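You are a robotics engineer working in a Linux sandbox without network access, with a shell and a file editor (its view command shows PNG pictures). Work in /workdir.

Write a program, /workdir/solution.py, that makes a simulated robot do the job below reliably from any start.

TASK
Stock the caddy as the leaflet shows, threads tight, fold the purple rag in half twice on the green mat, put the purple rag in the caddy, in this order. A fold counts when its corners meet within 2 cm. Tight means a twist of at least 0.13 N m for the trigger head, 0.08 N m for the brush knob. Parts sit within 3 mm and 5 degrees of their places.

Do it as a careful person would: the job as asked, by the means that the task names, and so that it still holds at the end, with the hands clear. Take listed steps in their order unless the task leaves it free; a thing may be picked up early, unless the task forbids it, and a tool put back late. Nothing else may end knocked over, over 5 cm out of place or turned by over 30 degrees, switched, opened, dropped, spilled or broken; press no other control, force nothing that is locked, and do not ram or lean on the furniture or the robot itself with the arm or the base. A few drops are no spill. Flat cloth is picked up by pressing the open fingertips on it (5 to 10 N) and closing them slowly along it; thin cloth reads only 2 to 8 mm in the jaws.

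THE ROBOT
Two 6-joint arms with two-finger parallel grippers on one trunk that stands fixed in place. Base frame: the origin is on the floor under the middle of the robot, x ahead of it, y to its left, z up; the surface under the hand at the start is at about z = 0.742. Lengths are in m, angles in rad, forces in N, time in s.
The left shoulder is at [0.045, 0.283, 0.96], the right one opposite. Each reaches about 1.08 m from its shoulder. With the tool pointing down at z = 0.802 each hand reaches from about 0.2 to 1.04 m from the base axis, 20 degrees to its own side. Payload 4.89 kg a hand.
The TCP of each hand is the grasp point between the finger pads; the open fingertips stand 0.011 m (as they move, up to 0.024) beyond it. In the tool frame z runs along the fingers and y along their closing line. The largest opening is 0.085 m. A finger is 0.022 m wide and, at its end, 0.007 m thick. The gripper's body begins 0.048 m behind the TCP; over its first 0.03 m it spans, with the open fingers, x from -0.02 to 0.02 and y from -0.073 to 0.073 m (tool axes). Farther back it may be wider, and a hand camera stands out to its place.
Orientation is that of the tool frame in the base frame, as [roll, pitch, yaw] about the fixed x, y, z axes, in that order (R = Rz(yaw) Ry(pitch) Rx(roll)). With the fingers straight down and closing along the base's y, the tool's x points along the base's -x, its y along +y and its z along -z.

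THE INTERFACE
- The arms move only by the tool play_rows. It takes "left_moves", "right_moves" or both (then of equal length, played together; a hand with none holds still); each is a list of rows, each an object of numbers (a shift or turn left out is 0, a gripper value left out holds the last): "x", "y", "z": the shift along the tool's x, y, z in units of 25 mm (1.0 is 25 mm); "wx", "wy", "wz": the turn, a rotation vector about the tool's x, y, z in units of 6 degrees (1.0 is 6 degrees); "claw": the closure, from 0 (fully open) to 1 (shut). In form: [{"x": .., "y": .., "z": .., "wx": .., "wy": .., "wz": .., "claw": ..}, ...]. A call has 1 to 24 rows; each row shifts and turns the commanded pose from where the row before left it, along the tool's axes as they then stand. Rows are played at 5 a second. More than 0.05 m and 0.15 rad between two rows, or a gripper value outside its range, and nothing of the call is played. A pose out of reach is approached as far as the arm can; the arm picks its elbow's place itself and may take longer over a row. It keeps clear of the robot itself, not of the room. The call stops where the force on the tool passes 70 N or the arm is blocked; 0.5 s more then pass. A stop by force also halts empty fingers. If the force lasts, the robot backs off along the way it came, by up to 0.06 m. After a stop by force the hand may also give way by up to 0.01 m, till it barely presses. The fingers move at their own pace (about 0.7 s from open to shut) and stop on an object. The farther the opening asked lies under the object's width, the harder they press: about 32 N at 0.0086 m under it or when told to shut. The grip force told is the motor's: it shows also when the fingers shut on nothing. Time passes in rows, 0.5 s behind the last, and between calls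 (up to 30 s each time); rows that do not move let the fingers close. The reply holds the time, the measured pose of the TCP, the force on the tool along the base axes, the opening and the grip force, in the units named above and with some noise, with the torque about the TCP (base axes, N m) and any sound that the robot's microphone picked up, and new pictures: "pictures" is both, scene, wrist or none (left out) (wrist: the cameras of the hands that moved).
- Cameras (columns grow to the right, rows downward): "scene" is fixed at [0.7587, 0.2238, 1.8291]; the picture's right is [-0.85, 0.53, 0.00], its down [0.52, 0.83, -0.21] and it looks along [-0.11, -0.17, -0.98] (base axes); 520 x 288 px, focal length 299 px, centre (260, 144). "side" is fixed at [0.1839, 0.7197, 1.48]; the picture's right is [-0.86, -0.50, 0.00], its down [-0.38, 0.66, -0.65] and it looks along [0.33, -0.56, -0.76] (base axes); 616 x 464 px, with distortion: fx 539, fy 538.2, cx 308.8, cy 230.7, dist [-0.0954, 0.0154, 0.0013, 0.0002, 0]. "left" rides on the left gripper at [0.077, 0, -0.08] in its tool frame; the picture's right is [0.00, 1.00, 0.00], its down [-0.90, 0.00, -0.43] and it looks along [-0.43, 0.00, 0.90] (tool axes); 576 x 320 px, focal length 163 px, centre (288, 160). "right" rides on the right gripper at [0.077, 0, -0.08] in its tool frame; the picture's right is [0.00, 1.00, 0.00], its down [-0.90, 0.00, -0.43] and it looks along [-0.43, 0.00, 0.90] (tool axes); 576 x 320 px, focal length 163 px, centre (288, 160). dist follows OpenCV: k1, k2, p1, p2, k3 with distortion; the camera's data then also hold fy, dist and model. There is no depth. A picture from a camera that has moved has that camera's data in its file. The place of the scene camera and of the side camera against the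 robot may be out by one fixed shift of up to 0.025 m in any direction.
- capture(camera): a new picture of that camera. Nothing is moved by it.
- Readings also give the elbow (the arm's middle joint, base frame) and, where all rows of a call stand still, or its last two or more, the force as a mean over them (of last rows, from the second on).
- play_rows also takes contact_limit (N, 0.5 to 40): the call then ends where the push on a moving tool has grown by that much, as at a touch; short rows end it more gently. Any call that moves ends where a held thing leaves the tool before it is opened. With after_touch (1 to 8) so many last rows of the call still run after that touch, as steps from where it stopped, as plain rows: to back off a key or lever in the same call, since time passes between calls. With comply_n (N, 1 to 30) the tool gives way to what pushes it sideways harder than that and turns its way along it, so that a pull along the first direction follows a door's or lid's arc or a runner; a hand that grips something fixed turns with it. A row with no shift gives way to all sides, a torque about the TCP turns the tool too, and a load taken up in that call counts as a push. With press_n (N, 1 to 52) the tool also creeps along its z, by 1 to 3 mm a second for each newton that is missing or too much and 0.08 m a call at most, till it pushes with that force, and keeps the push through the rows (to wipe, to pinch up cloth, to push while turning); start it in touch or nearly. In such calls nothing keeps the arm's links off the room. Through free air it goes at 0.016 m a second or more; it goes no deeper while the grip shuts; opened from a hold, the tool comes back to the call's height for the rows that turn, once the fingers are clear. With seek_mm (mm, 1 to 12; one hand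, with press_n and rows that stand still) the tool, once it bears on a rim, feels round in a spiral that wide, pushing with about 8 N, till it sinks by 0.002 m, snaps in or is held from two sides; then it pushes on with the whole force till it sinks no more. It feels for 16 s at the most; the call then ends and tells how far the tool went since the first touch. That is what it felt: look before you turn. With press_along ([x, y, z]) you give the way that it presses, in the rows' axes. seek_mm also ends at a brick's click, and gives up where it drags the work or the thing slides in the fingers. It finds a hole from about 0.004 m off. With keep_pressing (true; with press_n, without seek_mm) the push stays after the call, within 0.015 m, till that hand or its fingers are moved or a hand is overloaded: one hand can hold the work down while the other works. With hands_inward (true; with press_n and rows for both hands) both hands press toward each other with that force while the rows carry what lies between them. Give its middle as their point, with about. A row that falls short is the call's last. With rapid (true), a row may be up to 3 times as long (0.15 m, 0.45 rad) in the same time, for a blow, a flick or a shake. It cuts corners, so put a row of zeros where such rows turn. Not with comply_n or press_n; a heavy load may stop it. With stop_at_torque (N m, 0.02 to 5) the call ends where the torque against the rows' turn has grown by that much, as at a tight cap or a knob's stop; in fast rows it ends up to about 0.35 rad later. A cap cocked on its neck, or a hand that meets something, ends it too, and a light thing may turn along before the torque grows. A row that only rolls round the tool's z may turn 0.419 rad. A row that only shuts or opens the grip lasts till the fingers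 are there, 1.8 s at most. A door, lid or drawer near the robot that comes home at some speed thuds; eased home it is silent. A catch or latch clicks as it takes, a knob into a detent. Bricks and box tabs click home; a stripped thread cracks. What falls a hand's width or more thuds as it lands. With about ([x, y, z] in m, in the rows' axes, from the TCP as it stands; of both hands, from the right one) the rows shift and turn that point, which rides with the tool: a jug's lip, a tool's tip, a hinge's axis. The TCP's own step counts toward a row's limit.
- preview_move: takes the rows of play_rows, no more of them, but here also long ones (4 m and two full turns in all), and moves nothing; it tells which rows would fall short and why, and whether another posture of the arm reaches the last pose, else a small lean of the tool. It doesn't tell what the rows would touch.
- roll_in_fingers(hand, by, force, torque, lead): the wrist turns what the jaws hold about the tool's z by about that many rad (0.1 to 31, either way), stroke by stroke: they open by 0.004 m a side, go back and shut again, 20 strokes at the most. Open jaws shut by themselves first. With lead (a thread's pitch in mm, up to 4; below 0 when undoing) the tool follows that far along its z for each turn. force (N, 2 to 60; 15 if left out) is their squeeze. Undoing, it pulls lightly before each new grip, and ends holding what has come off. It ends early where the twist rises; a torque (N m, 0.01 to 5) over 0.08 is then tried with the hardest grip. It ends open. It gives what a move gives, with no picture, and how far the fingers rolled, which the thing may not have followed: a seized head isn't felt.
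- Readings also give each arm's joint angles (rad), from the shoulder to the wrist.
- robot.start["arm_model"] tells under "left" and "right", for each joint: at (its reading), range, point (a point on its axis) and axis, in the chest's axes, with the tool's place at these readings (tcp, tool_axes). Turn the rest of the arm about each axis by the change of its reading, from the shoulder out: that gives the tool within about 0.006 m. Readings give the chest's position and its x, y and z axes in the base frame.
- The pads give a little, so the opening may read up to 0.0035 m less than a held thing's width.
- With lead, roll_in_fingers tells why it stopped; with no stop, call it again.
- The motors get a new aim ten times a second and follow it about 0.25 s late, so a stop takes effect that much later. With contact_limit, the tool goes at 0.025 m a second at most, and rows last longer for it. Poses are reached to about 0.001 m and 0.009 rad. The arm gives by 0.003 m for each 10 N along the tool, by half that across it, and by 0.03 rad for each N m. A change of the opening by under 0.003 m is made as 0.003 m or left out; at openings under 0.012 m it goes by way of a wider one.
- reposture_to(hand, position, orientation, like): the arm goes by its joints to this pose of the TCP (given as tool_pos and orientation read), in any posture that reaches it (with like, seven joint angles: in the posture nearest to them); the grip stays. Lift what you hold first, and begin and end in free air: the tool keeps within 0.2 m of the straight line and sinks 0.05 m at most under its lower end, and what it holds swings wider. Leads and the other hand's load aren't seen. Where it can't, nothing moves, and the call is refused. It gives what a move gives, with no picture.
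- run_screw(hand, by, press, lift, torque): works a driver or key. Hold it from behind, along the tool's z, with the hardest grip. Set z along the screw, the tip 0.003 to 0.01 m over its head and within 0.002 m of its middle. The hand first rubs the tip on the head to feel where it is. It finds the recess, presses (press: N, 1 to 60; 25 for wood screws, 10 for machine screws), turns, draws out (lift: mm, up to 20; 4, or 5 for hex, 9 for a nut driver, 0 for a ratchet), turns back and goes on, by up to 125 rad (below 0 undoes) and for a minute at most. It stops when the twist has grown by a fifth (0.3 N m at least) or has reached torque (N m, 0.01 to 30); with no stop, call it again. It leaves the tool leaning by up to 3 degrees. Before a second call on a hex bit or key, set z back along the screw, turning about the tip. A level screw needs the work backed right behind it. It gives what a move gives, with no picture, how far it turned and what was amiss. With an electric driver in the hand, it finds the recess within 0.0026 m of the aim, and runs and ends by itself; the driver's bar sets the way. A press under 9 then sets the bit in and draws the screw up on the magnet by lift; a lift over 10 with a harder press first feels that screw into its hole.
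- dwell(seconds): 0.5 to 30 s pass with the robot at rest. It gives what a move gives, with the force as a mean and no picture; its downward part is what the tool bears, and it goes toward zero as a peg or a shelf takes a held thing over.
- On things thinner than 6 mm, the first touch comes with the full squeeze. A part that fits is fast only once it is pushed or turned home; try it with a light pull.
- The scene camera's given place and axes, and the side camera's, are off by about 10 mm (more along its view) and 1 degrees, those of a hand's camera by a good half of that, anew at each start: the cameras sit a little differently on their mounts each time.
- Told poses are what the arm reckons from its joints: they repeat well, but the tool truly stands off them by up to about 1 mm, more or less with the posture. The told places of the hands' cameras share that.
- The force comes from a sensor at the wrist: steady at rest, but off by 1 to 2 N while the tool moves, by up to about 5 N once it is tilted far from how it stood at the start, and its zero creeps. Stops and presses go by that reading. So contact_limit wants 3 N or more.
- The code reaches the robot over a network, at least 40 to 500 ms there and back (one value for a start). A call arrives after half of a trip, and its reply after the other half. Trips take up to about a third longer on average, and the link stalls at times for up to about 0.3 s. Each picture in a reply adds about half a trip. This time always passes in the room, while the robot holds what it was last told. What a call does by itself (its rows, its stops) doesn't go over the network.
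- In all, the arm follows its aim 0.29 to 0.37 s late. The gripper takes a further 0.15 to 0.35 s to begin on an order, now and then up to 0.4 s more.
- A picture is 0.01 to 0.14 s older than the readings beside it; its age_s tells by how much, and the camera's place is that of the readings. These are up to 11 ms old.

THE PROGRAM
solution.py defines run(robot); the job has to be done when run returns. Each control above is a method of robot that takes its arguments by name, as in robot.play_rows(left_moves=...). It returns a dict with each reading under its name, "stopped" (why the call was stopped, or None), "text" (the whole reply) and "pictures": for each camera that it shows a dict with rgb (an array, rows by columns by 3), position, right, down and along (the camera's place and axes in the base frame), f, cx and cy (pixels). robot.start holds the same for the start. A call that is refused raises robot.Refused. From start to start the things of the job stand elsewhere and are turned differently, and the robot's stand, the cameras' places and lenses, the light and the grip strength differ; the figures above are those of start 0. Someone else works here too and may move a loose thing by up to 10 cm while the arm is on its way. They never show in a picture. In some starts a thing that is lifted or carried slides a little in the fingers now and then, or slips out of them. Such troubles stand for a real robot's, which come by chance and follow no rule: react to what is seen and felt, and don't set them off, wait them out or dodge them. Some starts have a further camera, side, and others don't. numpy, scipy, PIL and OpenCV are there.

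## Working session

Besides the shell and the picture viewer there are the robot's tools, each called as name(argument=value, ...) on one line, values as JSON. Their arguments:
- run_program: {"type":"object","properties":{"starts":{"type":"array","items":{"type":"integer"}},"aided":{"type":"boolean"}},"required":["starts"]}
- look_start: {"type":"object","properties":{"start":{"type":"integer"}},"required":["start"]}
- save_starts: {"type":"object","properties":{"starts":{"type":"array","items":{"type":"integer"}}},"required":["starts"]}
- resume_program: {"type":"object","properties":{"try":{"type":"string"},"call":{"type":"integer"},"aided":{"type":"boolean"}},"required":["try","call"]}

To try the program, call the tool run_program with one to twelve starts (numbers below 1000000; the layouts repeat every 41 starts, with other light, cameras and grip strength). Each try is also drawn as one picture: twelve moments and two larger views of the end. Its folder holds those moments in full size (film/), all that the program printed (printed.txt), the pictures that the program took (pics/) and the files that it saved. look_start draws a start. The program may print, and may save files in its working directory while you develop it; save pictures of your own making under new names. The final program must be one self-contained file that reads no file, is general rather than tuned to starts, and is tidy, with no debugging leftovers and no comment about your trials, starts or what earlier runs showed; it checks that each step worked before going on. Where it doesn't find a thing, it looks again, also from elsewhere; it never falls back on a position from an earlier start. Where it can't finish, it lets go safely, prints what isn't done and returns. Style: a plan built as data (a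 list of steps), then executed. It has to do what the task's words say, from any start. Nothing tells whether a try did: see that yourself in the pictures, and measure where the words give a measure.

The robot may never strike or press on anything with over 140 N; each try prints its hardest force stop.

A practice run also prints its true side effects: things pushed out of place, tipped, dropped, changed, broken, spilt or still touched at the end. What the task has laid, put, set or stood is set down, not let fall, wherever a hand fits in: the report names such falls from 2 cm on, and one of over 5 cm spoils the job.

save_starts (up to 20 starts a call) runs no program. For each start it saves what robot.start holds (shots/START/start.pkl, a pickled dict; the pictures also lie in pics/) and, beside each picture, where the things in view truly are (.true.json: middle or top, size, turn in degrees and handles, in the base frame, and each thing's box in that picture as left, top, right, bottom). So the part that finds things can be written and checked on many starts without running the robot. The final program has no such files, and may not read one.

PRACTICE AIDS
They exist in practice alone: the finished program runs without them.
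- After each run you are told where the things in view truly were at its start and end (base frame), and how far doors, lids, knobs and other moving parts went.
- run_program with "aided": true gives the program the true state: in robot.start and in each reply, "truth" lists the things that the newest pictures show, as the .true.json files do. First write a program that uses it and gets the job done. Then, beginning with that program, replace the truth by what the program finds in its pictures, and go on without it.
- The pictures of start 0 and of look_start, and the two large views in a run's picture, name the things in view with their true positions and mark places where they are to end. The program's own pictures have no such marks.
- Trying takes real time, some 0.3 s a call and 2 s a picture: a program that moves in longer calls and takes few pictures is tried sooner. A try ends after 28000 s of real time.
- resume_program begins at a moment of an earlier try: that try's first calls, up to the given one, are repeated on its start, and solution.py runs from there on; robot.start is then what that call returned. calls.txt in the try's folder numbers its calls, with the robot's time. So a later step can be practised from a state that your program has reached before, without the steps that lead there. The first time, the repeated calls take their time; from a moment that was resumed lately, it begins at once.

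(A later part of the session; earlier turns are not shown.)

View /workdir/view/a.png

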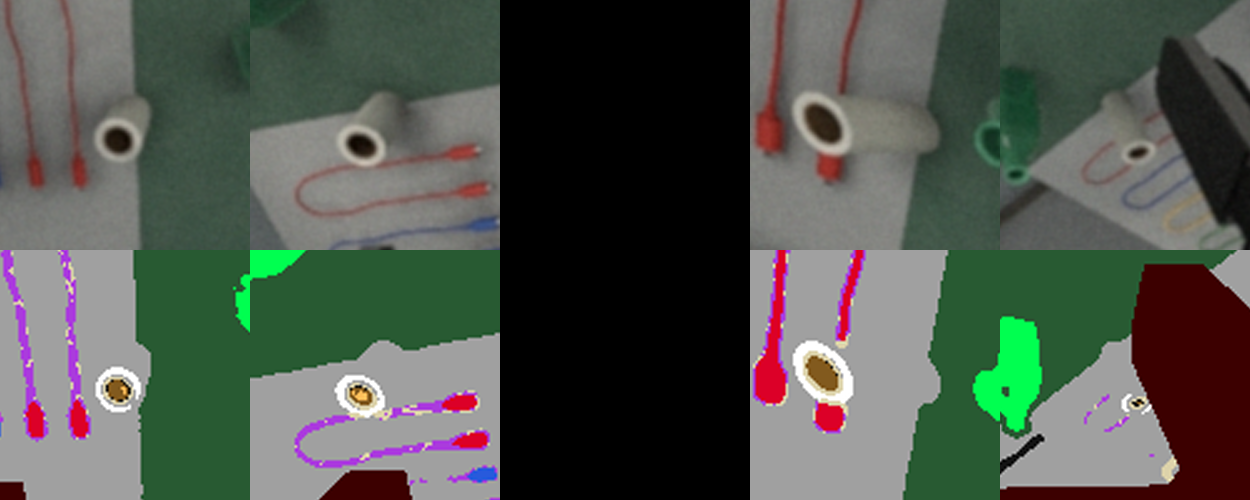

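```bash
cd /workdir; wc -l src/*.py; cat src/00_head.py src/90_main.py
```

```text
    32 src/00_head.py
    97 src/10_geometry.py
   268 src/20_arm.py
   113 src/30_shapes.py
    34 src/35_models.py
   266 src/40_vision.py
   114 src/42_kinds.py
   260 src/45_find.py
   164 src/50_bench.py
   162 src/55_planner.py
   247 src/60_stock.py
   114 src/65_rag.py
   464 src/70_cloth.py
    52 src/90_main.py
  2387 total
"""Stock the chair-kit caddy as its leaflet shows, then fold the rag and put it in.

The hand cameras do the seeing: they calibrate themselves on the mat and the caddy,
and every part is found by fitting its shape to the edges in several pictures.
Each grasp is planned against what was seen, and each step is checked afterwards.
"""
import functools
import itertools
import math
from collections import Counter
from dataclasses import dataclass, field, replace

import cv2
import numpy as np
from scipy import ndimage
from scipy.spatial import ConvexHull, cKDTree
from scipy.spatial.transform import Rotation

SIDES = ("left", "right")
UP = np.array([0.0, 0.0, 1.0])
MM = 0.001
TABLE = 0.742


class Trouble(Exception):
    """A step went wrong in a way that a new attempt may put right."""


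class Undone(Trouble):
    """What the step before had done no longer holds."""




# ---------------------------------------------------------------- the job

PLAN = [
    Survey(),
    Stock(bottle, (-0.066, 0.1012, 0.005), rims=(0.0375,)),
    Stock(tube, (-0.066, 0.1012, 0.013), rims=(0.12,)),
    Stock(trigger, (-0.066, 0.1012, 0.12), rims=(0.021, 0.013), sleeve=True, thread=Thread(length=0.0065, degrees=737, twist=0.22)),
    Stock(brush, (0.0048, 0.1012, 0.005), rims=(0.013,)),
    Stock(knob, (0.0048, 0.1012, 0.0385), rims=(0.0125,), sleeve=True, thread=Thread(length=0.0075, degrees=2160, twist=0.15)),
    Stock(handle, (0.07, 0.1012, 0.005), rims=(0.043,)),
    Stock(roll, (0.07, 0.1012, 0.085), rims=(0.0705,), sleeve=True),
    Stock(cover, (0.07, 0.1012, 0.0865), rims=(0.075,), sleeve=True),
    Spread(),
    FIRST_FOLD,
    SECOND_FOLD,
    Stow(middle=(0, -0.042, 0.005), size=(0.194, 0.2), depth=0.03),
]
ATTEMPTS = 6
TIME_LIMIT = 3000


def carry_out(bench, plan):
    """Do the steps in order, trying each again after a trouble; gives those that are left undone."""
    at, troubled = 0, False
    while at < len(plan) and bench.troubles[str(plan[at])] < ATTEMPTS and bench.body.readings["clock"] < TIME_LIMIT:
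        step = plan[at]
        trace("=====", step)  #D
        try:
            if troubled:
                step.recover(bench)
            step.do(bench)
            at, troubled = at + 1, False
        except Trouble as trouble:
            print(f"{step}: {trouble}")
            trace("TROUBLE", trouble)  #D
            bench.troubles[str(step)] += 1
            at, troubled = (at - 1, False) if isinstance(trouble, Undone) else (at, True)
    return plan[at:]


def run(robot):
    bench = Bench(Body(robot))
    dev_begin(bench)  #D
    left_over = carry_out(bench, PLAN)
    try:
        free_hands(bench)
        bench.body.park(*bench.body.arms)
    except Trouble as trouble:
        print(f"clear the hands: {trouble}")
    print("not done: " + "; ".join(map(str, left_over)) if left_over else "the job is done")
```

```bash
cd /workdir; cat src/70_cloth.py
```

```text
# ---------------------------------------------------------------- handling cloth

FINGERTIPS = 0.024
LEANS = np.radians(sorted(range(-30, 31, 5), key=abs))
HALF_TURNS = (0.0, math.pi)
ANY_TURN = (*HALF_TURNS, math.pi / 2, -math.pi / 2)


def tips(point, facing, wrist=UP):
    """The pose of the fingertips at a point, with the camera looking along facing and the wrist in this direction from them."""
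    return Pose(point, swing(UP, unit(wrist)) @ fingers_down(bearing(facing)))


def scooped(pose, wide, opening):
    """The pose of a tipped hand once its fingers have closed from wide to this opening.

    The upper finger stays where it presses on the cloth, and the lower one sweeps in along the mat, so that it gets every layer.
    """
    slope = pose.R[2, 1]
    lower = -np.sign(round(slope, 2))
    steeper = math.asin(abs(slope) * (wide + FINGER) / (max(opening, 0.02) + FINGER)) - math.asin(abs(slope))
    R = turn(steeper * unit(np.cross(UP, lower * pose.R[:, 1]))) @ pose.R
    before, now = ([0, -lower * (width + FINGER) / 2, finger_reach(width)] for width in (wide, max(opening, 0.009)))
    return Pose(pose(before) - R @ now, R)


@dataclass
class Gesture:
    """A way for the fingertips of one hand, as tool poses, and how awkward it is.

    All along it the hand is turned about the fingers by the same twist.
    """
    cost: float
    arm: Arm
    twist: float
    poses: list


class ClothRoom(Room):
    """The room round the hands once nothing stands on the mat but the known things, and the rag as last seen."""

    def __init__(self, bench):
        super().__init__(bench)
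        self.rag = bench.rag
        self.clutter = self.clutter[MAT.depth(self.mat.local(self.clutter) * [1, 1, 0]) > 0.015]

    def fits(self, arm, pose, opening):
        lowest = min(pose(solid.vertices)[:, 2].min() for solid in gripper_shape(opening).solids[4:])
        if not (arm.kin.reaches(pose, 0.012) and self.admits(arm, pose, 0.03) and lowest > TABLE + 0.025):
            return False
        known, clutter = self.gaps(pose.raised(0.005), opening)
        return known.min() > 0.004 and clutter.min() > 0

    def poised(self, arm, tip, opening, earlier, scoops):
        """The tool with its fingertips at this pose, leaning about the closing line as little as reach and room allow: (lean, pose).

        Leaning fingers take the cloth with their lower corner, so the first of the earlier leans tells where they hold it.
        """
        for lean in LEANS:
            corner = np.clip(0.04 * (*earlier, lean)[0], -0.009, 0.009)
            pose = tip @ Pose(R=turn([0, lean, 0])) @ Pose([corner, 0, -FINGERTIPS])
            if self.fits(arm, pose, opening) and (not scoops or self.fits(arm, scooped(pose, opening, 0.012), 0.012)):
                return lean, pose
        return math.inf, None

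    def gestures(self, arm, way, opening, twists=HALF_TURNS, layers=0):
        """The gestures by which this arm can go this way; with layers, it begins by taking so many at the rag's edge."""
        found = []
        for twist in twists:
            first, *further = (tip @ Pose(R=yawed(twist)) for tip in way)
            leans, poses = [], []
            for tip in (self.rag.bite(first, opening, layers) if layers else first, *further):
                lean, pose = self.poised(arm, tip, opening, leans, layers > 1 and not poses)
                if not pose or poses and abs(arm.kin.solve(pose)[1] - arm.kin.solve(poses[-1])[1]) > math.pi:
                    break
                leans.append(lean), poses.append(pose)
            else:
                cost = 2 * abs(leans[0]) + np.abs(leans).max() + 0.15 * (twist != 0) + 0.4 * abs(math.sin(twist))
                found.append(Gesture(cost, arm, twist, poses))
        return found

    def together(self, ways, opening, twists=HALF_TURNS, layers=0):
        """The easiest gestures for these ways, one for each arm, that keep the hands apart; None if there are none."""
        def apart(a, b):
            hand = gripper_shape(opening)
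            return all(hand.depth(p.local(q(hand.surface[::3]))).min() > 0.03 for p, q in zip(a.poses, b.poses))

        choices = itertools.product(*(self.gestures(arm, way, opening, twists, layers) for arm, way in ways.items()))
        choices = sorted(choices, key=awkwardness)
        return next((choice for choice in choices if len(choice) == 1 or apart(*choice)), None)


def awkwardness(gestures):
    return sum(gesture.cost for gesture in gestures) if gestures else math.inf


def perform(body, gestures, first=0, last=None, step=0.02):
    """Go through a stretch of these gestures together."""
    if not body.move({gesture.arm: gesture.poses[first:last] for gesture in gestures}, step=step):
        raise Trouble(f"a hand was stopped with the rag ({body.readings['stopped']})")


def gather(arm, goal, force, scoops=False):
    """Come down at this pose, press the open fingertips on the cloth, and close them slowly along it."""
    wide = arm.opening
    arm.move(goal.raised(0.024), goal.raised(finger_reach(wide) - FINGERTIPS - 0.007), step=0.004, contact_limit=4)
    for _ in range(3):
        openings = [*np.linspace(arm.opening, 0, 2 + int(arm.opening / 0.0055)), 0, 0]
        start, *poses = (scooped(goal, wide, opening) if scoops else goal for opening in openings)
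        rows = [dict(row, claw=float(1 - opening / FULL_OPENING)) for row, opening in zip(arm.rows(poses, start), openings[1:])]
        if arm.play([{"x": 0.0}] * 2 + rows, press_n=force, press_along=(-arm.pose.R[2]).tolist()):
            break
    trace("pinch", arm, goal)  #D


def pinch(body, gestures, opening, force=7, least=0.0012, middle=None, scoops=False):
    """Take the cloth where these gestures begin; given the rag's middle, fingers that miss try again farther in."""
    goals, claw = {gesture.arm: gesture.poses[0] for gesture in gestures}, 1 - opening / FULL_OPENING
    body.park(*(arm for arm in body.arms if arm not in goals))
    body.play({arm: [{"claw": claw}] for arm in goals})
    body.travel({arm: goal.raised(0.028) for arm, goal in goals.items()})
    for arm, goal in goals.items():
        gather(arm, goal, force, scoops)
        if arm.opening < least and middle is not None:
            inward = unit(goal.R[:, 1] * [1, 1, 0]) * np.sign(goal.local(middle)[1])
            goal = goal.turned(swing(goal.R[:, 1], unit(goal.R[:, 1] * [1, 1, 0])), goal.p).shifted(0.017 * inward)
            arm.move(arm.pose.raised(0.028), goal.raised(0.028))
            arm.set_opening(opening)
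            gather(arm, goal, force + 3)
        if arm.opening < least:
            release(body, list(goals), opening)
            raise Trouble(f"the {arm.side} hand didn't get hold of the rag")
        arm.load = Load("rag", 0.0006)


def release(body, arms, opening):
    """Open these hands, and draw the fingers back along themselves."""
    for arm in arms:
        arm.load = None
    body.play({arm: [{"claw": 1 - opening / FULL_OPENING}] for arm in arms})
    body.move({arm: [arm.kin.pulled_in(arm.pose.shifted(-0.05 * arm.pose.axis))] for arm in arms}, step=0.015)


def pat(bench, edge, side):
    """Press down the rag's corner that faces these directions, where a hand can get at it."""
    body, way = bench.body, [tips(bench.rag.corner(edge, side) - 0.015 * (edge + side) + 0.01 * UP, -side)]
    room = ClothRoom(bench)
    for gesture in min((room.together({arm: way}, 0.0, ANY_TURN) for arm in body.arms), key=awkwardness) or ():
        arm, goal = gesture.arm, gesture.poses[0]
        body.park(body.other(arm))
        arm.set_opening(0)
        arm.travel(goal.raised(0.035))
        arm.move(goal.raised(-0.004), step=0.004, contact_limit=5)
        arm.move(goal.raised(0.05), step=0.015)
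        arm.look(); trace("patted")  #D


def laying(place, side):
    """The way of the hand that holds the hanging rag by its left (side 1) or right (-1) corner, and lays it down along a place's x."""
    return [place @ tips(np.array([ahead, 0.125 * side, height]), -(side or 1) * LEFT)
            for ahead, height in ((-0.155, 0.31), (-0.175, 0.275), (-0.135, 0.25), (-0.007, 0.131), (0.12, 0.012))]


def drape(bench, arm):
    """Lay the rag out on the mat from wherever one hand holds it; a second hand lets go first."""
    body, other = bench.body, bench.body.other(arm)
    if other.load:
        release(body, [other], 0.03)
    if arm.pose.p[2] > TABLE + 0.07:
        body.park(other)
        way = laying(work_place(bench), 0)
        gestures = ClothRoom(bench).together({arm: [way[0].raised(0.06), *way[2:]]}, 0.035, ANY_TURN)
        if gestures:
            arm.travel(gestures[0].poses[0])
            perform(body, gestures)
        else:
            arm.move(arm.pose.at_height(TABLE + 0.04), step=0.005, contact_limit=5)
    release(body, [arm], 0.035)


def work_place(bench):
    """The place and turn on the mat at which the rag is easiest to lay out and to fold."""
    room, body, (width, length) = ClothRoom(bench), bench.body, RAG_SIDES
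    rated = [(9.0, bench.mat.shifted(-0.28 * LEFT))]
    for yaw, aside in itertools.product(np.radians([0, 15, 28]), np.arange(-0.28, -0.03, 0.02)):
        if yaw and min(cost for cost, _ in rated) < 0.3 + yaw:
            break
        nearest = min(-0.003, MAT.vertices[:, 0].min() + 0.012 + (length * math.cos(yaw) + width * math.sin(yaw)) / 2)
        place = bench.mat @ Pose([max(nearest, min(0.64 - bench.mat.p[0], 0.018)), aside, 0], yawed(yaw))
        flat, halved = (Outline.planned(place @ Pose(AHEAD * (part - length) / 2), part + 0.016, width) for part in (length, length / 2))
        free = np.linalg.norm(np.maximum(abs(place.local(room.known))[:, :2] - [length / 2, width / 2], 0), axis=1).min()
        if free > 0.02 and MAT.depth(bench.mat.local(flat.points)).max() < 0.005:
            cost = awkwardness(room.together({body.left: laying(place, 1)[::2], body.right: laying(place, -1)[::2]}, 0.035))
            for fold, room.rag in ((FIRST_FOLD, flat), (SECOND_FOLD, halved)):
                cost += awkwardness(fold.choose(room, body, -place.R[:, 0])[0])
            rated.append((cost + 0.005 / free + 0.2 * abs(place.p[1]) + yaw / 2, place))
    return min(rated, key=lambda item: item[0])[1]


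def lies_folded(bench, rag, times, slack=0.0):
    """Whether the rag lies flat on the mat or, if it has been folded so many times, with its layers edge on edge."""
    if times > len(bench.folds) or MAT.depth(bench.mat.local(rag.points)).max() > 0.018 + slack:
        return False
    if not times:
        return any(rag.measures(AHEAD, size, 0.014 + slack, np.array([0.014, 0.014]) + slack) for size in (RAG_SIDES, RAG_SIDES[::-1]))
    toward, size = bench.folds[times - 1]
    return rag.measures(toward, size, 0.01 + slack, np.array([0.0065, 0.011]) + slack)


class RagStep:
    """A step with the rag; after a trouble it begins with empty hands, and with the caddy seen afresh."""

    def recover(self, bench):
        free_hands(bench)
        bench.see_caddy(bench.things[caddy].middle)


class Spread(RagStep):
    """Lay the rag out flat: take both ends of one side, let it hang, pull that side taut, and draw it down over the mat."""
    opening, least = 0.047, 2.2

    def __str__(self):
        return "spread the rag on the mat"

    def do(self, bench):
        rag = look_at_rag(bench)
        for _ in range(3):
            folds, bench.folds = [toward for toward, _ in bench.folds], []
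            room = ClothRoom(bench)
            if lies_folded(bench, rag, 0) and FIRST_FOLD.choose(room, bench.body, -AHEAD)[0]:
                return
            place = work_place(bench)
            hems = sorted((hem for hem in rag.hems() if hem[0] > self.least and len(folds) < 2), key=lambda hem: -hem[0])
            gestures = self.choose(bench, room, hems[:5], place)
            trace("spread", place.p, place.yaw, gestures)  #D
            if gestures:
                self.lay_out(bench, gestures, rag, place.R[:, 1])
            elif not (hems and self.draw_near(bench, room, rag, bench.mat([-0.13, bench.mat.local(place.p)[1] - 0.03, 0]))):
                self.shake_out(bench, room, rag, sum(folds, np.zeros(3)))
            bench.rag = Outline.planned(place, *RAG_SIDES[::-1])
            rag = look_at_rag(bench)
        if not lies_folded(bench, rag, 0):
            raise Trouble("the rag doesn't lie flat")

    def choose(self, bench, room, hems, place):
        """The gestures for the likeliest side that both hands can get at; grips that were tried before count against it."""
        rated, left = [], place.R[:, 1]
        for likelihood, ends in hems:
            ends.sort(key=lambda end: -end[0] @ (LEFT + 0.3 * AHEAD))
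            ways = {}
            for arm, side, (point, along) in zip(bench.body.arms, (1, -1), ends):
                lay = laying(place, side)
                hang = lay[0].shifted(-side * 0.025 * left)
                halfway = tips((point + hang.p) / 2 + 0.07 * UP, along - 1.05 * side * left)
                ways[arm] = [tips(point, along), tips(point + 0.05 * UP, along), halfway, hang, *lay]
            gestures = room.together(ways, self.opening, ANY_TURN, 1)
            tried = sum(norm(miss.p - point) < 0.04 for miss in bench.misses for point, _ in ends)
            rated += [(likelihood - 0.4 * awkwardness(gestures) - 0.2 * tried, gestures)] if gestures else []
            trace("   hem %.2f" % likelihood, ends[0][0][:2], ends[1][0][:2], awkwardness(gestures), tried)  #D
        rating, gestures = max(rated, key=lambda item: item[0], default=(0, None))
        return gestures if rating > self.least else None

    def lay_out(self, bench, gestures, rag, left):
        body = bench.body
        bench.misses += [gesture.poses[0] for gesture in gestures]
        pinch(body, gestures, self.opening, middle=rag.middle)
        perform(body, gestures, 1, 2)
        perform(body, gestures, 2, 4, step=0.03)
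        body.play({arm: [{"x": 0.0}] * 3 for arm in body.arms})
        body.move({arm: [arm.pose.shifted(side * 0.06 * left)] for arm, side in zip(body.arms, (1, -1))}, step=0.004, contact_limit=3)
        for gesture, side in zip(gestures, (1, -1)):
            slack = (gesture.arm.pose.p - gesture.poses[4].p) @ left - side * 0.003
            gesture.poses = [gesture.arm.kin.pulled_in(pose.shifted(slack * left)) for pose in gesture.poses]
            trace("   slack", round(slack * 1000))  #D
        perform(body, gestures, 5)
        release(body, body.arms, 0.034)

    def draw_near(self, bench, room, rag, goal):
        """Slide a rag that lies on the mat far from the goal there, by its nearer half; tells whether it did."""
        start = rag.middle + 0.025 * unit(goal - rag.middle)
        if norm(start - goal) < 0.11 or floor_under(start, bench.others()) > TABLE:
            return False
        way = [tips(point, np.cross(UP, goal - start)) for point in (start, start + 0.015 * UP, goal + 0.012 * UP)]
        gestures = min((room.together({arm: way}, 0.05, ANY_TURN) for arm in bench.body.arms), key=awkwardness)
        if gestures:
            pinch(bench.body, gestures, 0.05, middle=rag.middle)
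            perform(bench.body, gestures, 1)
            release(bench.body, [gestures[0].arm], 0.05)
        return bool(gestures)

    def shake_out(self, bench, room, rag, open_side):
        """Lift the rag by its top layer, near a corner and toward the open side of any folds, and lay it down anew."""
        random, points = np.random.default_rng(len(bench.misses)), rag.points[::8] - rag.middle
        for point in sorted(points, key=lambda point: random.normal(0, 0.015) - norm(point) - point @ open_side):
            inward = -unit(point)
            point = rag.middle + point + 0.04 * inward
            way = [tips(point * [1, 1, 0] + UP * (floor_under(point, bench.others()) + height), inward) for height in (0, 0.06, 0.15)]
            gestures = min((room.together({arm: way}, self.opening, ANY_TURN) for arm in bench.body.arms), key=awkwardness)
            if gestures:
                bench.misses.append(gestures[0].poses[0])
                pinch(bench.body, gestures, self.opening, middle=rag.middle)
                perform(bench.body, gestures, 1)
                return drape(bench, gestures[0].arm)
        raise Trouble("no hand can get at the rag")


@dataclass
class Fold(RagStep):
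    """A fold in half: the first by both hands toward the robot, the second by one hand across it.

    The fingers take the edge this far from its free corner, with one of them just outside it. They let go short of the
    other edge and a little above it, since the cloth unrolls from them.
    """
    number: int
    opening: float
    inset: float
    short: float
    above: float
    let_go: float

    def __str__(self):
        return f"fold the rag the {('first', 'second')[self.number - 1]} time"

    @property
    def scoops(self):
        return self.number > 1

    def arc(self, rag, toward, side, lean):
        """The way of the fingertips along this side of the rag, from one edge over to the other."""
        taken = self.opening - 0.011 if self.scoops else self.opening / 2 - 0.0045
        start, end = (rag.corner(edge, side) - edge * inside - side * self.inset for edge, inside in ((-toward, taken), (toward, self.short)))
        return [tips(start + (end - start) * (1 - math.cos(math.pi * t)) / 2 + UP * (0.085 * math.sin(math.pi * t) + self.above * t),
                     -side, UP + toward * math.tan(lean * t)) for t in np.linspace(0, 1, 13)]

    def choose(self, room, body, front):
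        """The easiest gestures for this fold, its direction, and the side at which each hand works."""
        rated, rag, left = [], room.rag, np.cross(room.rag.axis(front), UP)
        if self.number == 1:
            options = [(toward, {body.left: np.cross(toward, UP), body.right: np.cross(UP, toward)}, 1 - toward @ front)
                       for toward in rag.axes if toward @ front > 0.5]
        else:
            options = [(toward, {arm: rag.axis(front)}, 0.3 * (toward @ left < 0) + 0.05 * (arm is body.left))
                       for toward in (left, -left) for arm in body.arms]
        for lean, (toward, sides, extra) in itertools.product((0.6, 0.45, 0.3), options):
            extra += 0.6 - lean
            if all(cost > extra for cost, *_ in rated):
                ways = {arm: self.arc(rag, toward, side, lean) for arm, side in sides.items()}
                gestures = room.together(ways, self.opening, layers=self.number)
                rated.append((awkwardness(gestures) + extra, gestures, toward, sides))
        return min(rated, key=lambda item: item[0])[1:]

    def dragged(self, bench, rag, toward, sides):
        """How far the pinch has dragged the corners that the hands aim at, as seen from the way there."""
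        now, across, drags = rag_outline(bench, [arm.look() for arm in sides], LAYER * self.number), np.cross(UP, toward), []
        for side in sides.values():
            before = rag.corner(toward, side)
            near = now.points[np.linalg.norm(now.points - before, axis=1) < 0.06] if now else []
            drags.append(Outline(near).corner(toward, side) - before if len(near) > 20 else -0.008 * toward)
            trace("drag", drags[-1] @ toward, drags[-1] @ across, before + drags[-1])  #D
        aside = across * np.clip(np.mean(drags, 0) @ across, -0.015, 0.015)
        return [toward * np.clip(drag @ toward, -0.03, 0.01) + aside for drag in drags]

    def do(self, bench):
        """Fold; after a trouble the fingers take another bite."""
        more = 0.006 * (bench.troubles[str(self)] % 2)
        replace(self, opening=self.opening + more, short=self.short + more).fold(bench)

    def fold(self, bench):
        body, rag = bench.body, look_at_rag(bench, self.number)
        if not lies_folded(bench, rag, self.number - 1, slack=0.006):
            raise Undone("the rag no longer lies ready")
        gestures, toward, sides = self.choose(ClothRoom(bench), body, bench.folds[0][0] if self.number > 1 else -AHEAD)
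        trace("fold", toward, gestures)  #D
        if not gestures:
            raise Undone("the hands can't get at the rag's edge")
        bench.folds[self.number - 1:] = [(toward, rag.spans(toward).mean(1) * [0.5, 1])]
        pinch(body, gestures, self.opening, scoops=self.scoops)
        perform(body, gestures, 1, 7)
        for gesture, drag in zip(gestures, self.dragged(bench, rag, toward, sides)):
            gesture.poses[7:] = [pose.shifted(drag * min(1.0, (i + 1) / 4)) for i, pose in enumerate(gesture.poses[7:])]
        perform(body, gestures, 7)
        release(body, list(sides), self.let_go)
        bench.rag = Outline(rag.points + toward * RAG_SIDES.mean() / 4)
        if not lies_folded(bench, look_at_rag(bench, 2 ** self.number), self.number, slack=0.0007 * bench.troubles[str(self)]):
            raise Undone("the corners don't meet")
        if self.number > 1:
            pat(bench, toward, *sides.values())


FIRST_FOLD = Fold(1, opening=0.04, inset=0.012, short=0.033, above=0.014, let_go=0.025)
SECOND_FOLD = Fold(2, opening=0.047, inset=0.045, short=0.043, above=0.022, let_go=0.025)


@dataclass
class Stow(RagStep):
    """Carry the folded rag by its four corners, and lay it in the tray, which has this middle and size in the caddy.

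    The open fingers stand on the mat on both sides of the corners, this far from their tips, so that they get every layer.
    """
    middle: tuple
    size: tuple
    depth: float

    def __str__(self):
        return "put the rag in the caddy"

    def ways(self, bench, rag, quarter):
        """The ways to take the rag up and to lay it down, turned so that its corners face this quarter of the tray."""
        front, edge = (rag.axis(toward) for toward, _ in bench.folds)
        outward, box = unit(front + edge), bench.things[caddy].pose
        start = rag.corner(edge, front) - self.depth * outward
        taking = [tips(start - back * outward + height * UP, outward) for back, height in ((0, 0), (0.035, 0.12), (0.08, 0.23))]
        turned = heading(box.yaw + (quarter + 0.5) * math.pi / 2)
        end = box(self.middle) + yawed(bearing(turned) - bearing(outward)) @ (start - rag.middle) - 0.006 * turned
        laying_in = [tips(end - back * turned + height * UP, turned) for back, height in ((0.14, 0.24), (0.14, 0.17), (0.1, 0.115), (0, 0.014))]
        return taking, laying_in

    def choose(self, bench, rag):
        room, rated = ClothRoom(bench), []
        for arm, quarter, twist in itertools.product(bench.body.arms, range(4), HALF_TURNS):
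            taking, laying_in = self.ways(bench, rag, quarter)
            gestures = room.gestures(arm, taking, FULL_OPENING, [twist]) + room.gestures(arm, laying_in, 0.055, [twist])
            if len(gestures) == 2:
                rolls = [arm.kin.solve(gesture.poses[0])[1] for gesture in gestures]
                gap = min(next(room.gaps(pose, 0.055)).min() for pose in gestures[1].poses[:-1])
                rated.append((awkwardness(gestures) + 0.05 * abs(rolls[1] - rolls[0]) - 20 * gap, gestures))
        if not rated:
            raise Undone("no hand can carry the rag from there to the caddy")
        return min(rated, key=lambda item: item[0])[1]

    def holds_rag(self, bench):
        """Look into the caddy, and tell whether the rag lies folded in its tray."""
        views = bench.see_caddy(bench.things[caddy].pose(self.middle))
        rag = rag_outline(bench, views, self.middle[2] + 3 * LAYER)
        bench.rag = rag or bench.rag
        trace("rag", rag)  #D
        inside = rag and (abs(bench.things[caddy].pose.local(rag.points) - self.middle)[:, :2] < np.array(self.size) / 2 + 0.006).all()
        return bool(inside) and rag.measures(AHEAD, [RAG_SIDES.mean() / 2] * 2, 0.04, (0.028, 0.028), 0.85)

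    def do(self, bench):
        if self.holds_rag(bench):
            return
        body, rag = bench.body, look_at_rag(bench, 4)
        if not lies_folded(bench, rag, 2, slack=0.007):
            raise Undone("the rag no longer lies folded")
        taking, laying_in = self.choose(bench, rag)
        trace("stow", [taking, laying_in])  #D
        arm, known = taking.arm, bench.things[caddy].pose
        pinch(body, [taking], FULL_OPENING, least=0.004)
        perform(body, [taking], 1)
        arm.load.hang = 0.19
        arm.travel(arm.kin.pulled_in(arm.aloft(laying_in.poses[0])))
        if bench.caddy_moved(arm.look()):
            moved = bench.things[caddy].pose @ known.inverse()
            laying_in.poses = [arm.kin.pulled_in(moved @ pose) for pose in laying_in.poses]
            arm.travel(arm.kin.pulled_in(arm.aloft(laying_in.poses[0])))
        perform(body, [laying_in])
        release(body, [arm], 0.055)
        if not self.holds_rag(bench):
            raise Trouble("the rag doesn't lie folded in the caddy")
        spin = yawed(laying_in.poses[-1].yaw - taking.poses[-1].yaw)
        pat(bench, *(bench.rag.axis(spin @ toward) for toward, _ in bench.folds))
```

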